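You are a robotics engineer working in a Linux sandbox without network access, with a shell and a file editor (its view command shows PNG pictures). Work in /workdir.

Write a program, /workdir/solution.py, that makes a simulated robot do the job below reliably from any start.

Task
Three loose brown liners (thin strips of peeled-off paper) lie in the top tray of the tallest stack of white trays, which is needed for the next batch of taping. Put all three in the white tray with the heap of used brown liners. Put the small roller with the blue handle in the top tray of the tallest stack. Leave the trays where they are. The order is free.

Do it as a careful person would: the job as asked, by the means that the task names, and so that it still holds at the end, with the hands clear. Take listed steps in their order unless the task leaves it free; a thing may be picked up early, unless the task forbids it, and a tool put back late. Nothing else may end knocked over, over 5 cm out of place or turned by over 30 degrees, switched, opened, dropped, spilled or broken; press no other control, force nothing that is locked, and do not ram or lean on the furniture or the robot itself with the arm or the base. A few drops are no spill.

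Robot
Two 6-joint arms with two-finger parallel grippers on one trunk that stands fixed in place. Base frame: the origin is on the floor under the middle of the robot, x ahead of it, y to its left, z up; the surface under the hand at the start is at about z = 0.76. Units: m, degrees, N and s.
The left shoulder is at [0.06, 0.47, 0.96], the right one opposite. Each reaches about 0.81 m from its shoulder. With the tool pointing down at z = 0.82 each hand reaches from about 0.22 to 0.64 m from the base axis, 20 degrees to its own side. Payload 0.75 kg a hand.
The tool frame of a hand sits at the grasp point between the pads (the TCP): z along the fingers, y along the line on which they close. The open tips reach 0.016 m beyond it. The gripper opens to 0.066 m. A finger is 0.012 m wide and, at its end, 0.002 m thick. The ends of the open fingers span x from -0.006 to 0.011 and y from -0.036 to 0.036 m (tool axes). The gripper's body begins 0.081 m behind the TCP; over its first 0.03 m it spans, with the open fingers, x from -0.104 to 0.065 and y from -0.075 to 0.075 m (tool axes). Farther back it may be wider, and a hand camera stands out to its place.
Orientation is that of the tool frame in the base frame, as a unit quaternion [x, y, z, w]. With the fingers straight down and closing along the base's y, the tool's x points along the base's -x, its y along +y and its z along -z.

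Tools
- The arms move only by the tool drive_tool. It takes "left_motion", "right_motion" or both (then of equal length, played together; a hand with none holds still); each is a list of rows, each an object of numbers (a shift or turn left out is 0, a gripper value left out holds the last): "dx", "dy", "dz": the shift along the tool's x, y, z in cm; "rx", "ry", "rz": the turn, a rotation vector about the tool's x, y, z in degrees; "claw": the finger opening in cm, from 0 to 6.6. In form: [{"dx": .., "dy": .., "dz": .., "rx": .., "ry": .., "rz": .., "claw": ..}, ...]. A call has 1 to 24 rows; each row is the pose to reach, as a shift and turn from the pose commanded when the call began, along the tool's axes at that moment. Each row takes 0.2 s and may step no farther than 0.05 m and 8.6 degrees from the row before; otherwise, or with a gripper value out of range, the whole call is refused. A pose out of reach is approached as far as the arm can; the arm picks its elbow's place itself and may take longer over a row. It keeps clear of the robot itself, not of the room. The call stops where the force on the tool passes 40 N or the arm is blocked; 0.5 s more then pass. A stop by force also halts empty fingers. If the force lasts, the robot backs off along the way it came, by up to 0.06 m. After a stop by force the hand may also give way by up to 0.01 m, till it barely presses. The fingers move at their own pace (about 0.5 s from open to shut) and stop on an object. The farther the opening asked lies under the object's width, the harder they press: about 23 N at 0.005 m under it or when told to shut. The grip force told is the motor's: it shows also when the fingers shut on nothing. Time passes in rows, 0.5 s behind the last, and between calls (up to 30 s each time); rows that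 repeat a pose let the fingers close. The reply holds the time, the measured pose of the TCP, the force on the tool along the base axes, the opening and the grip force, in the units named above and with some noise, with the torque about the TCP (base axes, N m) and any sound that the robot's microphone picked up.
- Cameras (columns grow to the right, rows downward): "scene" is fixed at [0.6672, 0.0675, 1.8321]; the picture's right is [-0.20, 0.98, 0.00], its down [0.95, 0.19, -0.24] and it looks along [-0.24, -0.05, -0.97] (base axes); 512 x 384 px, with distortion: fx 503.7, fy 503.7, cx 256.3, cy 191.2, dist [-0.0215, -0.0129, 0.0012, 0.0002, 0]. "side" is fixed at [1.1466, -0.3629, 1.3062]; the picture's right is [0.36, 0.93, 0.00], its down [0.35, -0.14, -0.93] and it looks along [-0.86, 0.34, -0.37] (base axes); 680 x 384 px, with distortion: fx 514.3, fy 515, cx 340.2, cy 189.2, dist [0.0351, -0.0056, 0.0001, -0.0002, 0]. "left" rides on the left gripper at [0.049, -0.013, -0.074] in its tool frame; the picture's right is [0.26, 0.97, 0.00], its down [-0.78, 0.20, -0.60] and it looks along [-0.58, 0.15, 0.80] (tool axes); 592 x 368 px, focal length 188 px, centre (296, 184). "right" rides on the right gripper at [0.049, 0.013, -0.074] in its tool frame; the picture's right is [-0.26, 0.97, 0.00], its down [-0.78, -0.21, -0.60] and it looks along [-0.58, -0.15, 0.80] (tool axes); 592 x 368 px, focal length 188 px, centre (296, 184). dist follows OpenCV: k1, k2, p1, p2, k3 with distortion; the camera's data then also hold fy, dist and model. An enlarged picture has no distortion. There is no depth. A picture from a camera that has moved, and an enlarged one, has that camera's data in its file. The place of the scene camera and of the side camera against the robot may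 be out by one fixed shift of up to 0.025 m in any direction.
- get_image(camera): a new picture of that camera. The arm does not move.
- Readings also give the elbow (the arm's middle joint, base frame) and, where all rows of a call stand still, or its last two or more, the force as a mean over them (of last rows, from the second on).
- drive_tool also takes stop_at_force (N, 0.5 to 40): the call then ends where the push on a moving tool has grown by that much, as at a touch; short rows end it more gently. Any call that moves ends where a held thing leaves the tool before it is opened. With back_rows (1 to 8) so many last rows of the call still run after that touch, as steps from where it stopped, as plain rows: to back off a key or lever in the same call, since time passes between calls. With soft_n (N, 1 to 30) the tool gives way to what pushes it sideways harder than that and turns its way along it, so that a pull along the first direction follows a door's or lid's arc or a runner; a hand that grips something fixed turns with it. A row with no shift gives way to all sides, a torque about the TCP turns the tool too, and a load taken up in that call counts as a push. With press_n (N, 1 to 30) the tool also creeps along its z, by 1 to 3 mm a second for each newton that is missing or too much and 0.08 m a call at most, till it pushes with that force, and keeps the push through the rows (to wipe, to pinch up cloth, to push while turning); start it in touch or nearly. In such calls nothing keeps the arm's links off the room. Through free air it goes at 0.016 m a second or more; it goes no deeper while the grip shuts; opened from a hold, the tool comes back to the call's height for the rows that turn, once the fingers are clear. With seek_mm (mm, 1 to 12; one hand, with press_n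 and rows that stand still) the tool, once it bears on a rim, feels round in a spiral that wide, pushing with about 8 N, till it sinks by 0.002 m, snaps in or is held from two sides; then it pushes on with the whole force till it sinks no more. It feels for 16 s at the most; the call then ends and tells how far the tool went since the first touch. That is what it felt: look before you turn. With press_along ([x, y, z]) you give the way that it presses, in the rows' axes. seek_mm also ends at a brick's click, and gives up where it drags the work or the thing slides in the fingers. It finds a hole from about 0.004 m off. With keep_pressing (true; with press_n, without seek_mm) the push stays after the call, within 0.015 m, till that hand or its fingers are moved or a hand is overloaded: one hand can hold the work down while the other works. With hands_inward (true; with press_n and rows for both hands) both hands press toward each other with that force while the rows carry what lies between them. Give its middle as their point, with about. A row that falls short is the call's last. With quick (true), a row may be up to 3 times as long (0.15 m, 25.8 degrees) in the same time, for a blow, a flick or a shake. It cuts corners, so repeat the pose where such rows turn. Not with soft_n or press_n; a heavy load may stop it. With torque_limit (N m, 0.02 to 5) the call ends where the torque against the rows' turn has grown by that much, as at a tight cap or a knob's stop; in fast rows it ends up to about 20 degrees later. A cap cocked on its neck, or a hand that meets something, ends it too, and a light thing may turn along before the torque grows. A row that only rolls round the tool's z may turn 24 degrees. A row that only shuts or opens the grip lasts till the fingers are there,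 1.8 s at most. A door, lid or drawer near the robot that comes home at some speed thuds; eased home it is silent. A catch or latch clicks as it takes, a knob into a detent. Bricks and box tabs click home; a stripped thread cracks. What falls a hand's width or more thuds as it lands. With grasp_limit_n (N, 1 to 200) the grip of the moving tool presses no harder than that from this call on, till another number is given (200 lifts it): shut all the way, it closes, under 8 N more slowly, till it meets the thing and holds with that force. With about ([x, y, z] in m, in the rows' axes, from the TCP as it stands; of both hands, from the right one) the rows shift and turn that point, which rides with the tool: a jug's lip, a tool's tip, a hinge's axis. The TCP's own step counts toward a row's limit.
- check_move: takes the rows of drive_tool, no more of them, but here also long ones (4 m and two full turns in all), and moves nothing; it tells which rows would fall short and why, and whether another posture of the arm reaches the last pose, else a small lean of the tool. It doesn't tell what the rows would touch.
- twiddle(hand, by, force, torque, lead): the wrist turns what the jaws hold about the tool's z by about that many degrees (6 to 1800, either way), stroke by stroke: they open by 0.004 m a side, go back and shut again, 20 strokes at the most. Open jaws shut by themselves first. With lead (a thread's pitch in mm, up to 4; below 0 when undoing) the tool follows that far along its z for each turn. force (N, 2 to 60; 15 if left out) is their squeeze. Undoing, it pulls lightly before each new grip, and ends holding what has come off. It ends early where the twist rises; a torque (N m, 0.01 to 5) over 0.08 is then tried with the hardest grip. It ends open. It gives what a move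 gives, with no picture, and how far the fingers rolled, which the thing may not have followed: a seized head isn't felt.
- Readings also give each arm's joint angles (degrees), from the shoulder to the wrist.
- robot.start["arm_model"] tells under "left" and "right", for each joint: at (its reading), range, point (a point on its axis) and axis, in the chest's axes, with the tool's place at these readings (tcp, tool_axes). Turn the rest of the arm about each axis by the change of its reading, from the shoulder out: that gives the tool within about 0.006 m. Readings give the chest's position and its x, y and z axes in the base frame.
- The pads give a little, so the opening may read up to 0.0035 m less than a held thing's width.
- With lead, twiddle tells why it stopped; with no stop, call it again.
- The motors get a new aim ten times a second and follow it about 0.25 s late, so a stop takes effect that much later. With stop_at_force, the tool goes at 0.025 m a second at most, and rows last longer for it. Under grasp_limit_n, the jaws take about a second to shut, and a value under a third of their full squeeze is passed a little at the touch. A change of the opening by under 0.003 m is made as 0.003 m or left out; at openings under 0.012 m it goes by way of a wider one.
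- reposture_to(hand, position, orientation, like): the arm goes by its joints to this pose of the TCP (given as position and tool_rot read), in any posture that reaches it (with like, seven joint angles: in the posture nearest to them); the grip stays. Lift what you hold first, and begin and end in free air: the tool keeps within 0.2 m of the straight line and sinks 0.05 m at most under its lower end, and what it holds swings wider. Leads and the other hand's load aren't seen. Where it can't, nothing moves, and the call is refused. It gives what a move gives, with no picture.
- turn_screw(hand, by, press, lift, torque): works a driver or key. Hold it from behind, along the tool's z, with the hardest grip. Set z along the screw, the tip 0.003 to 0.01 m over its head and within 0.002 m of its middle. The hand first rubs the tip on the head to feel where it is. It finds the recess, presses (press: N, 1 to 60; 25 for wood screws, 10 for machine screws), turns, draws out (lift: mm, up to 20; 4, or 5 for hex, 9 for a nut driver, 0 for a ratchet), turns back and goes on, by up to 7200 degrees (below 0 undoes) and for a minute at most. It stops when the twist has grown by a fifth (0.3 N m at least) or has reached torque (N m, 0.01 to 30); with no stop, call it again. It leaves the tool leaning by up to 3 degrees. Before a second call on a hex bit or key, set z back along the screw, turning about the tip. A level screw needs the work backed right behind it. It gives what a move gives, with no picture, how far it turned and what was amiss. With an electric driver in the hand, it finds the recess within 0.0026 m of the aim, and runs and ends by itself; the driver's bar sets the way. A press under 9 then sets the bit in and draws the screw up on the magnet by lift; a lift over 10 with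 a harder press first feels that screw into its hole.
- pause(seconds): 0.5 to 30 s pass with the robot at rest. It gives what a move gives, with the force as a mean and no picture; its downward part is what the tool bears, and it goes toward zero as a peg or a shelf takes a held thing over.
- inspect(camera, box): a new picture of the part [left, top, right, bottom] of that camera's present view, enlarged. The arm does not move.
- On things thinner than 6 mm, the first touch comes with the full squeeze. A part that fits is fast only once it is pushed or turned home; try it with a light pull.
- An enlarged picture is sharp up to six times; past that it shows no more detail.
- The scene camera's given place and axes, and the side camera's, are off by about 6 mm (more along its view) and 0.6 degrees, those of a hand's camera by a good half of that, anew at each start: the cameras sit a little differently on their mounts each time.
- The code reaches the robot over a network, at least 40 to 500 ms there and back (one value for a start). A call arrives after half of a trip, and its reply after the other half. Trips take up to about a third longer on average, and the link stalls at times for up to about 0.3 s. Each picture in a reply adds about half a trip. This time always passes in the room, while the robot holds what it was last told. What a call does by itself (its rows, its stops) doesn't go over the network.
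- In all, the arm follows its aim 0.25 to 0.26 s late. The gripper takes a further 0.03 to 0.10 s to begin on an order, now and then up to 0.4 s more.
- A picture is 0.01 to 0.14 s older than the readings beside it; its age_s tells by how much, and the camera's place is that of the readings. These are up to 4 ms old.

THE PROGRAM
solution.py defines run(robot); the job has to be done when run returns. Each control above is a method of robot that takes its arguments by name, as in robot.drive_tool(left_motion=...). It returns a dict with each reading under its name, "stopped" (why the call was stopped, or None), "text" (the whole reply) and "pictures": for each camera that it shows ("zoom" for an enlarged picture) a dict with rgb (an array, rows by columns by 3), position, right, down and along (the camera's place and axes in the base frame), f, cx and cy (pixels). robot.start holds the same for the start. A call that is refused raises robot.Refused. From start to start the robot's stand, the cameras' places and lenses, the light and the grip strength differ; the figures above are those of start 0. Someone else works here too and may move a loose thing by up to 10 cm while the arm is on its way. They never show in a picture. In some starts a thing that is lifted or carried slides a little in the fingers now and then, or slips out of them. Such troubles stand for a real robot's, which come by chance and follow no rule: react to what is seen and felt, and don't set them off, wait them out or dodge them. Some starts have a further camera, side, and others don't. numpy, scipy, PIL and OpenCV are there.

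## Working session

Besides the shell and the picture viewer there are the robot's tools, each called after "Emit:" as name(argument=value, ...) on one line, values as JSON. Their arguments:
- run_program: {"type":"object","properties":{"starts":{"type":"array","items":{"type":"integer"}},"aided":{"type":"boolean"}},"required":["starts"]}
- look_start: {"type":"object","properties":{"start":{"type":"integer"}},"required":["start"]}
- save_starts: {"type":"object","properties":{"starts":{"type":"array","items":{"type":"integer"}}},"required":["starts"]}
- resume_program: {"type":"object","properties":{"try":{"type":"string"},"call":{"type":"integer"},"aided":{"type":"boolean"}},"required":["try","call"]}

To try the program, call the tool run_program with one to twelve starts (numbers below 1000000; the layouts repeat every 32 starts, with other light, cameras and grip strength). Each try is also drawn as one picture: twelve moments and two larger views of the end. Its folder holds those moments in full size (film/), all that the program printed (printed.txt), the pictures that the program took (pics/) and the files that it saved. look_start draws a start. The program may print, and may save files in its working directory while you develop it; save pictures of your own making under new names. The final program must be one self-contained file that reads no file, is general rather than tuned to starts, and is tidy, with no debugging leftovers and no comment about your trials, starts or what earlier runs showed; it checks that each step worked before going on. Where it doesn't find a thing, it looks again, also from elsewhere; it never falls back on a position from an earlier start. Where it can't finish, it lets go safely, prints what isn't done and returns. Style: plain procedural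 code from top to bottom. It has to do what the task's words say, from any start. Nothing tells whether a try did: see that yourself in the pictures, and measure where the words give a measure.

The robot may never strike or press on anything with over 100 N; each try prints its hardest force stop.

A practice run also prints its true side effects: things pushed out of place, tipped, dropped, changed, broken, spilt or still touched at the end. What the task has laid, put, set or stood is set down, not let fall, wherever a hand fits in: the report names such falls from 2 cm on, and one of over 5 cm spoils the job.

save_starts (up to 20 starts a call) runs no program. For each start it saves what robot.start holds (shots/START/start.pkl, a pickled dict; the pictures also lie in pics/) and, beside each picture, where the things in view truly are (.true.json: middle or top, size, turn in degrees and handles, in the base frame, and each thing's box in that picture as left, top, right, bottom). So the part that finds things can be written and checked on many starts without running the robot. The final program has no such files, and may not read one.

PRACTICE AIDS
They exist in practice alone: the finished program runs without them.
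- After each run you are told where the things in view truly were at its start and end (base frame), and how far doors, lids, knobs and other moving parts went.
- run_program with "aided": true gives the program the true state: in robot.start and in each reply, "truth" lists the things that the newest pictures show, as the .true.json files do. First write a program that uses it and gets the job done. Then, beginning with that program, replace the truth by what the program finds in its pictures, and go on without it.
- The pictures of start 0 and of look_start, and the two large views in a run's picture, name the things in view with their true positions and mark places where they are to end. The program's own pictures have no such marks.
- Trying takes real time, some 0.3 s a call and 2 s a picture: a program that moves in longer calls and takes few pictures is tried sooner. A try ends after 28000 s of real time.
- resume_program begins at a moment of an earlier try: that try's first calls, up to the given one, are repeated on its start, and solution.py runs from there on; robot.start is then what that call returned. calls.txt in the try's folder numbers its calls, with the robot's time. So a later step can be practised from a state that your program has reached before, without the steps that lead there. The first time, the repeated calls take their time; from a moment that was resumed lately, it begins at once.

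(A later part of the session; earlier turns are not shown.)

```bash
cd /workdir && wc -l dev/main.py && ls dev
```

```text
973 dev/main.py
a1.py
crop.py
drop.py
e1.py
e2.py
e3.py
e4.py
e5.py
ed.py
kin.py
lg.py
lib0.py
lib1.py
main.py
main_v1.py
main_v2.py
main_v3.py
main_v4.py
main_v5.py
main_v6.py
main_v7.py
mont.py
ov.py
replay.py
sh.py
sh2.py
summ.py
t1.py
t10.py
t11.py
t12.py
t13.pkl
t13.py
t14.py
t15.py
t16.py
t17.py
t2.py
t3.py
t4.py
t5.py
t6.py
t7.py
t8.py
t9.py
var.py
vis.py
wrap.py
```

```bash
cd /workdir && sed -n 1,520p dev/main.py
```

```text
"""Move the loose liners from the tallest stack of trays to the tray with the heap,
then lay the roller in the top tray of that stack.

A tray is (x, y, rim height, yaw). A hand pose is (x, y, z of the fingertips, heading, tilt):
the fingers close level and across the heading, and lean from the vertical toward it by the tilt.
"""
import cv2
import numpy as np
from scipy.optimize import minimize
from scipy.spatial import cKDTree
from scipy.spatial.transform import Rotation

UP = np.array([0.0, 0.0, 1.0])
TABLE_Z = 0.76
LINER_COUNT = 3
LINER_CURL = 0.002  # m, the mean height of a liner over what it lies on
HEAP_AREA = 4000  # mm^2, more than any single liner covers

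# The robot (m). Points of the hand are in tool axes.
SHOULDER = {"left": np.array([0.06, 0.47, 0.96]), "right": np.array([0.06, -0.47, 0.96])}
WRIST_TO_TCP = 0.2
FULL_REACH = 0.598
EASY_REACH = 0.586
PLATE_FRONT, PLATE_TOP = 0.19, 0.845  # the space kept free round the plate that the arms stand on
FINGERTIP = np.array([0.003, 0.0, 0.016])
BODY_POINTS = np.array([(x, y, -0.081) for x in (-0.104, -0.02, 0.065) for y in (-0.075, 0, 0.075)]
                       + [(x, y, -0.15) for x in (-0.12, 0.05) for y in (-0.06, 0.06)] + [(0.06, 0, -0.07)])

# The trays (m): half sizes of the outline, of the bright ridge on the rim and of the floor.
TRAY_HALF = np.array([0.170, 0.1275])
RIDGE_HALF = np.array([0.161, 0.119])
FLOOR_HALF = np.array([0.151, 0.109])
DIVIDER_HALF = 0.007
RIM_HEIGHT = 0.015

# The roller (m), from the middle of its handle toward its wheel.
HANDLE_RADIUS = 0.009
BALANCE_POINT = 0.023
WHEEL_POINT = 0.092
ROLLER_ENDS = (-0.042, 0.104)

# Finger openings (cm). A liner is pinched lightly, by a gap about as wide as the doubled paper.
LINER_OPENING = 4.2
LINER_PINCH = 0.25
ROLLER_OPENING = 4.6
FULL_OPENING = 6.6


# ---------------------------------------------------------------- geometry

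def turn(angle):
    c, s = np.cos(np.radians(angle)), np.sin(np.radians(angle))
    return np.moveaxis(np.array([[c, -s], [s, c]]), (0, 1), (-2, -1))


def bearing(vector):
    return np.degrees(np.arctan2(vector[..., 1], vector[..., 0]))


def wrap(angle, period=360):
    return (angle + period / 2) % period - period / 2


def grid(*values):
    return np.stack(np.meshgrid(*values, indexing="ij"), -1).reshape(-1, len(values)).astype(float)


def long_axis(points):
    return np.linalg.eigh(np.cov(points.T))[1][:, 1]


def in_tray_axes(tray, xy):
    return (xy - tray[:2]) @ turn(tray[3])


def covers(tray, xy, half):
    return (abs(in_tray_axes(tray, xy)) < half).all(-1)


def wall_clearance(tray, xy):
    """How far points lie from the nearest wall of a compartment; negative off its floor."""
    local = abs(in_tray_axes(tray, xy))
    return np.minimum((FLOOR_HALF - local).min(-1), local[..., 0] - DIVIDER_HALF)


def ground(trays, xy, margin=0.0):
    """Height of the table, tray floor or rim under points, with the rims widened by a margin."""
    height = np.full(xy.shape[:-1], TABLE_Z)
    for tray in trays:
        top = tray[2] - RIM_HEIGHT * (wall_clearance(tray, xy) > margin)
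        height = np.where(covers(tray, xy, TRAY_HALF + margin), np.maximum(height, top), height)
    return height


def in_sight(trays, eye, xy, z):
    """Which points at one height aren't hidden from a camera by the top of a taller stack."""
    clear = np.ones(xy.shape[:-1], bool)
    for tray in trays:
        if tray[2] > z + 0.04:
            crossing = xy + (eye[:2] - xy) * (tray[2] - z) / (eye[2] - z)
            clear &= ~covers(tray, crossing, TRAY_HALF)
    return clear


def tool_axes(heading, tilt):
    return Rotation.from_euler("ZY", np.stack([heading, 180 - tilt], -1), degrees=True).as_matrix()


def tip_offset(axes):
    """From the TCP to the point between the fingertips, at the height of their lowest corners."""
    return axes @ FINGERTIP - 0.008 * abs(axes[..., 2, :1]) * UP


# ---------------------------------------------------------------- pictures

def project(pic, points):
    rays = np.asarray(points, float) - pic["position"]
    depth = np.maximum(rays @ pic["along"], 1e-4)
    x, y = rays @ pic["right"] / depth, rays @ pic["down"] / depth
    k1, k2, p1, p2, k3 = pic.get("dist", np.zeros(5))
    r2 = np.minimum(x * x + y * y, 1.5)
    radial = 1 + r2 * (k1 + r2 * (k2 + r2 * k3))
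    x, y = (x * radial + 2 * p1 * x * y + p2 * (r2 + 2 * x * x),
            y * radial + p1 * (r2 + 2 * y * y) + 2 * p2 * x * y)
    return np.stack([pic["cx"] + pic["f"] * x, pic["cy"] + pic.get("fy", pic["f"]) * y], -1)


def plan_view(pic, centre, half, z, cell=0.001, yaw=0.0):
    """A picture redrawn on a level plane: colours, the place of each cell and which cells are in view."""
    u, v = (np.arange(-round(h / cell), round(h / cell) + 1) * cell for h in half)
    xy = grid(u, v).reshape(len(u), len(v), 2) @ turn(yaw).T + np.asarray(centre)[:2]
    pixels = project(pic, np.dstack([xy, np.full(xy.shape[:2], z)])).astype(np.float32)
    last = np.float32(pic["rgb"].shape[1::-1]) - 1
    seen = ((pixels >= 0) & (pixels <= last)).all(-1)
    return cv2.remap(pic["rgb"].astype(np.float32), np.clip(pixels, 0, last), None, cv2.INTER_LINEAR), xy, seen


def morph(mask, operation, size):
    disc = cv2.getStructuringElement(cv2.MORPH_ELLIPSE, (size, size))
    return cv2.morphologyEx(mask.astype(np.uint8), operation, disc) > 0


def colour_masks(rgb, seen, sample=True):
    """Sort pixels by their colour against the white of the trays. A liner's back is pale, not brown."""
    red, green, blue = np.log(cv2.GaussianBlur(rgb.astype(np.float32), (0, 0), 1.0) + 10).transpose(2, 0, 1)
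    glare = blue > np.log(250)
    usable = seen & sample & ~glare
    if usable.any():
        white = usable & (blue > np.percentile(blue[usable], 90) - 0.5)
        red, green, blue = red - np.median((red - green)[white]), green, blue - np.median((blue - green)[white])
        level = np.median(green[white])
    else:
        level = np.log(250)
    warmth, light = red - blue, np.exp(green - level) * seen
    wheel = morph((warmth > 0.3) & (red - green > 0.52 * warmth) & (light > 0.2), cv2.MORPH_OPEN, 5)
    brown = (warmth > 0.28) & (light > 0.36) & ~morph(wheel, cv2.MORPH_DILATE, 13)
    pale = morph((warmth > 0.085) & (light > 0.55) & (light < 1.15) & ~glare, cv2.MORPH_OPEN, 3)
    handle = morph((warmth < -0.2) & (blue - green > 0.11) & (light > 0.15), cv2.MORPH_OPEN, 5)
    return {"brown": brown, "paper": brown | pale, "deep brown": brown & (warmth > 0.5),
            "handle": handle, "wheel": wheel, "bare": (light > 0.5) & (light < 1.15) & (abs(warmth) < 0.06) & ~glare}


def blobs(mask, gap, least):
    """The patches of a mask, joined across narrow gaps, that have at least so many pixels."""
    count, labels = cv2.connectedComponents(morph(mask, cv2.MORPH_DILATE, gap).astype(np.uint8))
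    patches = (mask & (labels == label) for label in range(1, count))
    return [patch for patch in patches if patch.sum() >= least]


def fixed_picture(job, camera, tray=None):
    """A picture of a fixed camera, enlarged on a tray if one is given, with its place corrected."""
    if tray is None:
        pic = job["robot"].get_image(camera=camera)["pictures"][camera]
    else:
        corners = grid((-1, 1), (-1, 1)) * (TRAY_HALF + 0.03) @ turn(tray[3]).T + tray[:2]
        pixels = project(job["overview"], np.c_[corners, np.full(4, tray[2])])
        pixels = np.clip(pixels, 0, job["overview"]["rgb"].shape[1::-1])
        box = [int(v) for v in np.r_[pixels.min(0), pixels.max(0)]]
        try:
            pic = job["robot"].inspect(camera=camera, box=box)["pictures"]["zoom"]
        except job["robot"].Refused:
            return job["overview"]
    return dict(pic, position=pic["position"] + job["camera shift"])


def camera_lean(pic, tray):
    """The turn of a camera that makes the edges of a tray's rim run level and along its sides, or None."""
    ends = cv2.createLineSegmentDetector().detect(cv2.cvtColor(pic["rgb"], cv2.COLOR_RGB2GRAY))[0]
    if ends is None:
        return None
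    ends = ends.reshape(-1, 2, 2) - np.array([pic["cx"], pic["cy"]])
    rays = pic["along"] + ends @ np.array([pic["right"], pic["down"]]) / pic["f"]
    xy = pic["position"][:2] + rays[..., :2] * (tray[2] - pic["position"][2]) / np.minimum(rays[..., 2:], -1e-3)
    lengths = np.linalg.norm(ends[:, 0] - ends[:, 1], axis=1)
    on_rim = (lengths > 25) & (covers(tray, xy, TRAY_HALF + 0.04) & (wall_clearance(tray, xy) < 0.04)).all(1)
    lengths, normals = lengths[on_rim], np.cross(rays[on_rim, 0], rays[on_rim, 1])
    normals /= np.linalg.norm(normals, axis=1, keepdims=True)

    def agreement(angles, tolerance):
        turned = normals @ Rotation.from_rotvec(angles, degrees=True).as_matrix().T
        return np.exp(-0.5 * (np.degrees(turned[:, :2] @ turn(tray[3])) / tolerance) ** 2)

    angles = np.zeros(3)
    for tolerance in (4, 2, 1, 0.5):
        angles = minimize(lambda a: a @ a - lengths @ agreement(a, tolerance).max(1), angles).x
    support = lengths @ agreement(angles, 0.5)
    trusted = support.min() > 100 and support.sum() > 1000 and np.linalg.norm(angles) < 11
    return Rotation.from_rotvec(angles, degrees=True).as_matrix() if trusted else None


def mount_error(pic, tcp, axes, gap):
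    """How far a hand's camera sits from its given place, in tool axes, from where the open fingertips show."""
    grey = cv2.GaussianBlur(pic["rgb"].max(-1).astype(np.float32), (0, 0), 1.0)
    pixels = np.dstack(np.indices(grey.shape)[::-1])
    errors = []
    for side in (-1, 1):
        marks = np.array([(0.011, side * gap / 2, 0.016), (0.021, side * (gap / 2 - 0.008), 0.016)])
        corner, outward = project(pic, tcp + marks @ axes.T)
        near = np.linalg.norm(pixels - corner, axis=-1) < 28
        dark = pixels[near & (grey < min(75, (np.percentile(grey[near], 80) + grey[near].min()) / 2))] - corner
        if len(dark):
            errors.append(dark[np.argmax(dark @ (outward - corner))])
    if gap < 0.03 or len(errors) < 2 or np.linalg.norm(errors[0] - errors[1]) > 9 \
            or np.linalg.norm(errors, axis=1).max() > 23:
        return None
    depth = (tcp + axes @ (0.011, 0, 0.016) - pic["position"]) @ pic["along"]
    return -np.mean(errors, 0) @ np.array([pic["right"], pic["down"]]) @ axes * depth / pic["f"]


def hand_picture(job, hand):
    """A picture of a hand's camera with its pose corrected. Over a tray it also tells how the hand truly leans."""
    pic = job["robot"].get_image(camera=hand)["pictures"][hand]
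    pic = dict(pic, **{key: np.array(pic[key], float) for key in ("position", "right", "down", "along")})
    tcp, axes = read_pose(job, hand)
    tray = min(job["trays"], key=lambda tray: np.linalg.norm(tray[:2] - tcp[:2]))
    lean = camera_lean(pic, tray) if tcp[2] > tray[2] + 0.05 else None
    if lean is not None:
        job["lean"][hand] = lean
    error = mount_error(pic, tcp, axes, finger_gap(job, hand))
    if error is not None:
        job["mount error"][hand] = error
    lean = job["lean"][hand]
    return dict(pic, position=tcp + lean @ (pic["position"] - tcp + axes @ job["mount error"][hand]),
                **{key: lean @ pic[key] for key in ("right", "down", "along")})


# ---------------------------------------------------------------- finding things

def ridge_lines(pic, tray):
    """How clearly the four sides and the divider of a tray show as bright ridges, and how much is in view."""
    a, b = RIDGE_HALF
    t = np.linspace(-0.9, 0.9, 60)
    local = np.array([grid([u], b * t) for u in (-a, 0, a)] + [grid(a * t, [v]) for v in (-b, b)])
    across = np.array([[(0.005, 0)]] * 3 + [[(0, 0.005)]] * 2)
    xy = np.vstack([local - across, local, local + across]) @ turn(tray[3]).T + tray[:2]
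    pixels = project(pic, np.dstack([xy, np.full(xy.shape[:2], tray[2])])).astype(np.float32)
    seen = ((pixels[5:10] > 3) & (pixels[5:10] < np.array(pic["rgb"].shape[1::-1]) - 4)).all(-1)
    before, on, after = np.split(cv2.remap(pic["rgb"][..., 2].astype(np.float32), pixels, None, cv2.INTER_CUBIC), 3)
    strength = np.clip((on - np.maximum(before, after)) / (on + 60), -0.02, 0.12) * seen
    return strength.mean(1), seen.mean(1)


def fit_tray(pic, guess):
    """Refine a tray's pose, its height following from its apparent size. None if no tray is there."""
    simplex = np.vstack([guess, guess + np.diag([0.002, 0.002, 0.01, 0.7])])
    tray = minimize(lambda t: -ridge_lines(pic, t)[0].sum(), guess, method="Nelder-Mead",
                    options={"initial_simplex": simplex, "xatol": 1e-3, "fatol": 1e-4}).x
    strength, seen = ridge_lines(pic, tray)
    strength = (seen > 0.2) * strength / np.maximum(seen, 0.2)
    best_four = np.sort(strength)[1:]
    # One line may be hidden. A long side has to be whole, or the divider could pass for an end.
    clear = best_four[0] > 0.03 and best_four.mean() > 0.06 and strength[3:].max() > 0.07
    return tray if clear and seen.mean() > 0.55 else None


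def tray_guesses(pic):
    """Rough poses at which the ridges in a picture make the pattern of a tray."""
    cell, pad, level, eye = 0.003, 90, TABLE_Z + 0.1, pic["position"]
    centre, half = (0.45, 0.0), (0.42, 0.9)
    rgb, _, seen = plan_view(pic, centre, half, level, cell)
    du, dv = np.gradient(cv2.GaussianBlur(rgb[..., 2], (0, 0), 1.5))
    edges = (du + 1j * dv)[seen]
    main_yaw = np.degrees(np.angle(np.sum(edges ** 4 / (abs(edges) ** 2 + 1)))) / 4
    guesses = []
    for twist in np.r_[-7:8, 83:98]:
        rgb, xy, seen = plan_view(pic, centre, half if twist < 45 else half[::-1], level, cell, main_yaw + twist)
        blue, lines = rgb[..., 2], []
        for axis, length in ((0, (65, 1)), (1, (1, 91))):
            beside = np.maximum(np.roll(blue, 2, axis), np.roll(blue, -2, axis))
            ridge = np.clip((blue - beside) / (blue + 60), -0.02, 0.08) * (seen & (blue > 70))
            lines.append(np.pad(np.sqrt(np.maximum(cv2.blur(ridge, length), 0)), pad))
        best, height = np.zeros_like(blue), np.zeros_like(blue)
        for z in np.arange(TABLE_Z - 0.04, TABLE_Z + 0.3, 0.01):
            a, b = np.minimum(np.round(RIDGE_HALF * (eye[2] - level) / (eye[2] - z) / cell), pad - 1).astype(int)
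            score = (sum(lines[0][pad + k:k - pad, pad:-pad] for k in (-a, 0, a))
                     + sum(lines[1][pad:-pad, pad + k:k - pad] for k in (-b, b)))
            height[score > best] = z
            best = np.maximum(best, score)
        for i, j in np.argwhere((best == cv2.dilate(best, np.ones((41, 41)))) & (best > 0.7)):
            middle = eye[:2] + (xy[i, j] - eye[:2]) * (eye[2] - height[i, j]) / (eye[2] - level)
            guesses.append((best[i, j], np.r_[middle, height[i, j], main_yaw + twist]))
    distinct = []
    for _, guess in sorted(guesses, key=lambda g: -g[0]):
        if sum(np.linalg.norm(guess[:2] - other[:2]) < 0.03 for other in distinct) < 3:
            distinct.append(guess)
    return distinct


def find_trays(pic, known):
    """The top tray of each stack in view, the tallest first. Of fits that overlap in the picture the clearest wins."""
    fits = [fit_tray(pic, guess) for guess in tray_guesses(pic) + known]
    eye, trays = pic["position"], []
    for fit in sorted((fit for fit in fits if fit is not None), key=lambda fit: -ridge_lines(pic, fit)[0].sum()):
        slant = (fit[:2] - eye[:2]) / (fit[2] - eye[2])
        if not any(covers(tray, fit[:2] + slant * (tray[2] - fit[2]), 1.4 * RIDGE_HALF) for tray in trays):
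            trays.append(fit)
    return sorted(trays, key=lambda tray: -tray[2])


def roller_outline(middle, heading):
    return middle + grid(ROLLER_ENDS, (-0.014, 0.014)) @ turn(heading).T


def find_roller(pic, tray):
    """The blue handle with a red wheel in line with it, lying in this tray, or None."""
    floor = tray[2] - RIM_HEIGHT
    rgb, xy, seen = plan_view(pic, tray, TRAY_HALF + 0.06, floor + HANDLE_RADIUS, yaw=tray[3])
    masks = colour_masks(rgb, seen)
    for patch in blobs(masks["handle"], 9, 400):
        points = xy[patch]
        axis = long_axis(points)
        along = (points - points.mean(0)) @ axis
        middle = points.mean(0) + axis * (along.min() + along.max()) / 2
        for way in (axis, -axis):
            wheel = np.linalg.norm(xy[masks["wheel"]] - middle - WHEEL_POINT * way, axis=1) < 0.025
            if 0.05 < np.ptp(along) < 0.11 and wheel.sum() > 40 and covers(tray, middle + BALANCE_POINT * way, TRAY_HALF):
                return {"colour": "handle", "points": points, "tray": tray, "floor": floor, "height": HANDLE_RADIUS,
                        "middle": middle, "way": way, "outline": roller_outline(middle, bearing(way))}
    return None


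def liner_from(points, tray=None):
    floor = TABLE_Z if tray is None else tray[2] - RIM_HEIGHT
    return {"colour": "paper", "points": points, "tray": tray, "floor": floor, "height": LINER_CURL,
            "outline": cv2.boxPoints(cv2.minAreaRect(np.float32(points * 1000))) / 1000.0}


def find_paper(pic, tray, trays, roller):
    """Each patch of liner paper in a tray or across its rim. A point stands for a square millimetre."""
    floor = tray[2] - RIM_HEIGHT
    rgb, xy, seen = plan_view(pic, tray, TRAY_HALF + 0.03, floor + LINER_CURL, yaw=tray[3])
    seen &= in_sight(trays, pic["position"], xy, floor)
    inside = covers(tray, xy, RIDGE_HALF)
    masks = colour_masks(rgb, seen, inside)
    paper = np.where(wall_clearance(tray, xy) > 0, masks["paper"], masks["deep brown"])
    if roller is not None:
        local = (xy - roller["outline"].mean(0)) @ turn(bearing(roller["way"]))
        paper &= (abs(local) > (0.085, 0.025)).any(-1) | masks["deep brown"]
    paper = morph(paper, cv2.MORPH_OPEN, 3)
    patches = blobs(paper | morph(paper, cv2.MORPH_CLOSE, 31) & ~masks["bare"], 7, 50)
    return [liner_from(xy[morph(patch, cv2.MORPH_CLOSE, 15)], tray) for patch in patches
            if (patch & inside & masks["brown"]).sum() > 20 or (patch & inside & paper).sum() > 200]


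def find_strays(pic, trays, centre, half):
    """The liners that lie on the table, outside all trays."""
    rgb, xy, seen = plan_view(pic, centre, half, TABLE_Z + 0.008)
    masks = colour_masks(rgb, seen)
    strays = []
    for patch in blobs(morph(masks["brown"], cv2.MORPH_OPEN, 3), 15, 80):
        middle = xy[patch].mean(0)
        if patch.sum() < 3500 and masks["deep brown"][patch].mean() > 0.3 \
                and in_sight(trays, pic["position"], middle, TABLE_Z) \
                and not any(covers(tray, middle, RIDGE_HALF) for tray in trays):
            # One that leans on the tall stack seems nearer to it than its foot is.
            local = in_tray_axes(trays[0], middle)
            overlap = TRAY_HALF + 0.022 - abs(local)
            push = turn(trays[0][3]) @ (np.sign(local) * (overlap == overlap.min()) * max(overlap.min(), 0))
            strays.append(liner_from(xy[morph(patch, cv2.MORPH_CLOSE, 21)] + push))
    return strays


def triangulate(pics, colour, centre, half):
    """Where the sight lines of several pictures to the largest patch of a colour meet, or None."""
    level, planes, offsets = TABLE_Z + 0.06, [], []
    for pic in pics:
        rgb, xy, seen = plan_view(pic, centre, half, level)
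        patches = blobs(colour_masks(rgb, seen)[colour], 9, 40)
        if not patches:
            return None
        ray = np.r_[xy[max(patches, key=np.sum)].mean(0), level] - pic["position"]
        planes.append(np.eye(3) - np.outer(ray, ray) / (ray @ ray))
        offsets.append(planes[-1] @ pic["position"])
    point = np.linalg.solve(sum(planes), sum(offsets))
    return point if np.linalg.norm(planes[0] @ point - offsets[0]) < 0.012 and abs(point[2] - level) < 0.13 else None


def survey(job, camera, stand_off):
    """Move the arms out of the view and find the trays (the tall stack first), the loose liners and the roller."""
    for hand in SHOULDER:
        park(job, hand, stand_off)
    job["camera shift"] = np.r_[np.median(job["shifts seen"], 0), np.median(job["shifts felt"] or [0])]
    job["overview"] = fixed_picture(job, camera)
    trays = find_trays(job["overview"], job["trays"])
    trays += [known for known in job["trays"] if not any(covers(tray, known[:2], TRAY_HALF) for tray in trays)]
    pics = [fixed_picture(job, camera, tray) for tray in trays]
    closer = [fit_tray(pic, tray) for pic, tray in zip(pics, trays)]
    trays = [tray if fit is None else fit for tray, fit in zip(trays, closer)]
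    rollers = [find_roller(pic, tray) for pic, tray in zip(pics, trays)]
    paper = [find_paper(pic, tray, trays, roller) for pic, tray, roller in zip(pics, trays, rollers)]
    sizes = [max([len(patch["points"]) for patch in patches], default=0) for patches in paper]
    if max(sizes, default=0) < HEAP_AREA:
        return False
    heap = int(np.argmax(sizes))
    if job["trays"]:
        stacks = [tray for tray in trays if covers(job["trays"][0], tray[:2], TRAY_HALF)]
    else:
        stacks = [trays[i] for i in np.argsort(sizes)[::-1] if sizes[i] and trays[i][2] > trays[heap][2] + 0.08]
    if not stacks:
        return False
    # A larger kind of tray is fitted too high, so none that seems to rival the tall stack is kept.
    job["trays"] = stacks[:1] + [tray for tray in trays if tray[2] < stacks[0][2] - 0.06]
    job["heap tray"], job["heap"], job["liners"] = trays[heap], np.zeros((0, 2)), []
    job["roller"] = next((roller for roller in rollers if roller is not None), None)
    for index, patches in enumerate(paper):
        for patch in patches:
            points = patch["points"]
            if index == heap and (len(points) >= HEAP_AREA or covers(trays[heap], points, RIDGE_HALF).mean() > 0.85):
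                job["heap"] = np.vstack([job["heap"], points])
            else:
                job["liners"].append(patch)
    return True


def match(pic, thing, floor, around, reach):
    """The shift, within reach of the given one, that lays a thing's shape on what a hand picture shows.

    The same colour in a ring round the shape counts against a shift, so that no larger patch is taken for it.
    """
    centre = thing["points"].mean(0)
    cells = np.round((thing["points"] - centre) / 0.001).astype(int)
    size, steps = abs(cells).max() + 18, round(reach / 0.001)
    shape = np.zeros((2 * size + 1, 2 * size + 1), bool)
    shape[tuple((cells + size).T)] = True
    shape = morph(shape, cv2.MORPH_CLOSE, 3)
    ring = morph(shape, cv2.MORPH_DILATE, 35) & ~morph(shape, cv2.MORPH_DILATE, 15)
    rgb, xy, seen = plan_view(pic, centre + around, [(size + steps) * 0.001] * 2, floor + thing["height"])
    if thing["tray"] is not None:
        seen &= covers(thing["tray"], xy - around, TRAY_HALF + 0.005)
    masks = colour_masks(rgb, seen)
    evidence = cv2.GaussianBlur(np.float32(masks[thing["colour"]] - 0.4 * masks["bare"]), (0, 0), 2)
    score = (cv2.matchTemplate(evidence, np.float32(shape / shape.sum()), cv2.TM_CCORR)
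             - cv2.matchTemplate(np.float32(masks[thing["colour"]]), np.float32(ring / ring.sum()), cv2.TM_CCORR)).ravel()
    shifts = grid(*[np.arange(-steps, steps + 1)] * 2) * 0.001
    best = np.argmax(score - np.linalg.norm(shifts, axis=1))
    return around + shifts[best] if score[best] > 0.2 and abs(shifts[best]).max() < reach - 0.0005 else None


def left_behind(job, hand, liner, spot):
    """Whether the hand's camera shows no paper at the fingertips, and the liner on the floor near a spot."""
    pic = hand_picture(job, hand)
    tcp, axes = tcp_pose(job, hand)
    column, row = np.round(project(pic, tcp + axes @ (0.011, 0, 0.012))).astype(int)
    view = pic["rgb"][:row + 30]
    paper = colour_masks(view, np.ones(view.shape[:2], bool))["paper"]
    if paper[row - 14:row + 22, column - 12:column + 12].sum() > 10:
        return False
    return match(pic, liner, spot[2], spot[:2] - liner["points"].mean(0), 0.05) is not None


# ---------------------------------------------------------------- choosing hand poses

def best_pose(job, hand, poses, costs, opening, shift=(0, 0)):
    """The cheapest of these poses that is in reach and keeps the hand off the trays, with its cost."""
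    axes = tool_axes(poses[:, 3], poses[:, 4])
    tcp = poses[:, :3] - tip_offset(axes)
    wrist = tcp + np.r_[shift, 0] - WRIST_TO_TCP * axes[:, :, 2] @ job["lean"][hand] - SHOULDER[hand]
    stretch, twist = np.linalg.norm(wrist, axis=1), abs(wrap(poses[:, 3] - bearing(wrist)))
    costs = costs + 0.03 * twist + 0.5 * np.maximum(twist - 110, 0)
    costs += 300 * np.maximum(stretch - 0.56, 0) + 4000 * np.maximum(stretch - EASY_REACH, 0)
    in_reach = (stretch < FULL_REACH - 0.003) & (np.linalg.norm(wrist[:, :2], axis=1) > 0.24)
    usable = np.flatnonzero(in_reach & (twist < 150))
    usable = usable[np.argsort(costs[usable])[:60000]]
    if not len(usable):
        return None, np.inf
    poses, costs, axes, tcp = poses[usable], costs[usable], axes[usable], tcp[usable]
    body = tcp[:, None] + BODY_POINTS @ axes.transpose(0, 2, 1)
    costs[(body[..., 2] < ground(job["trays"], body[..., :2], 0.025) + 0.01).any(1)] = np.inf
    costs[((body[..., 0] < PLATE_FRONT) & (body[..., 2] < PLATE_TOP)).any(1)] = np.inf
    costs += 60 * (body[..., 2] < ground(job["trays"], body[..., :2], 0.045) - 0.01).any(1)
    sweep = grid((-0.006, 0.011), np.linspace(-1, 1, 5) * (opening / 200 + 0.003), [0.016])
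    sweep = tcp[:, None] + sweep @ axes.transpose(0, 2, 1)
    for margin, step, penalty in ((0.0, 0.005, 60), (0.006, 0.005, 25), (0.006, 0.03, np.inf)):
        costs[ground(job["trays"], sweep[..., :2], margin).max(1) > poses[:, 2] + step] += penalty
    best = np.argmin(costs)
    return (poses[best], costs[best]) if np.isfinite(costs[best]) else (None, np.inf)


def plan_liner_grip(job, hand, liner, shift=(0, 0)):
    """A pose with a fingertip on the floor on either side of the strip, as square to it as may be.

    The more the hand leans, the worse its camera judges distance, so the farther it keeps from the near end.
    """
    points = liner["points"]
    centre, axis = points.mean(0), long_axis(points)
    wanted = centre + axis * (0, 0.014, -0.014)[job["misses"] % 3]
    order = np.argsort((points - centre) @ axis)
    aside, skew, tilt = grid((0, -0.007, 0.007), np.arange(-180, 180, 5), np.r_[-33:0:9, 0:55:3]).T
    poses, costs = [], []
    for spot in points[order[np.linspace(0, len(order) - 1, 15).astype(int)]]:
        for _ in range(4):
            spot = points[np.linalg.norm(points - spot, axis=1) < 0.018].mean(0)
        local = points[np.linalg.norm(points - spot, axis=1) < 0.035]
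        heading = bearing(long_axis(local) if len(local) > 20 else axis) + skew
        xy = spot + turn(heading)[:, :, 1] * aside[:, None]
        behind = ((spot - liner["outline"]) @ turn(heading)[:, :, 0].T).max(0)
        poses.append(np.c_[xy, np.full(len(xy), liner["floor"]), heading, tilt])
        costs.append(1.2 * abs(wrap(skew, 180)) + 0.5 * abs(tilt) + 1.5 * np.maximum(tilt - 36, 0) + 2000 * abs(aside)
                     + 300 * np.linalg.norm(spot - wanted) + 3000 * np.maximum(0.018 + 0.0003 * tilt - behind, 0))
    return best_pose(job, hand, np.vstack(poses), np.concatenate(costs), LINER_OPENING, shift)
```

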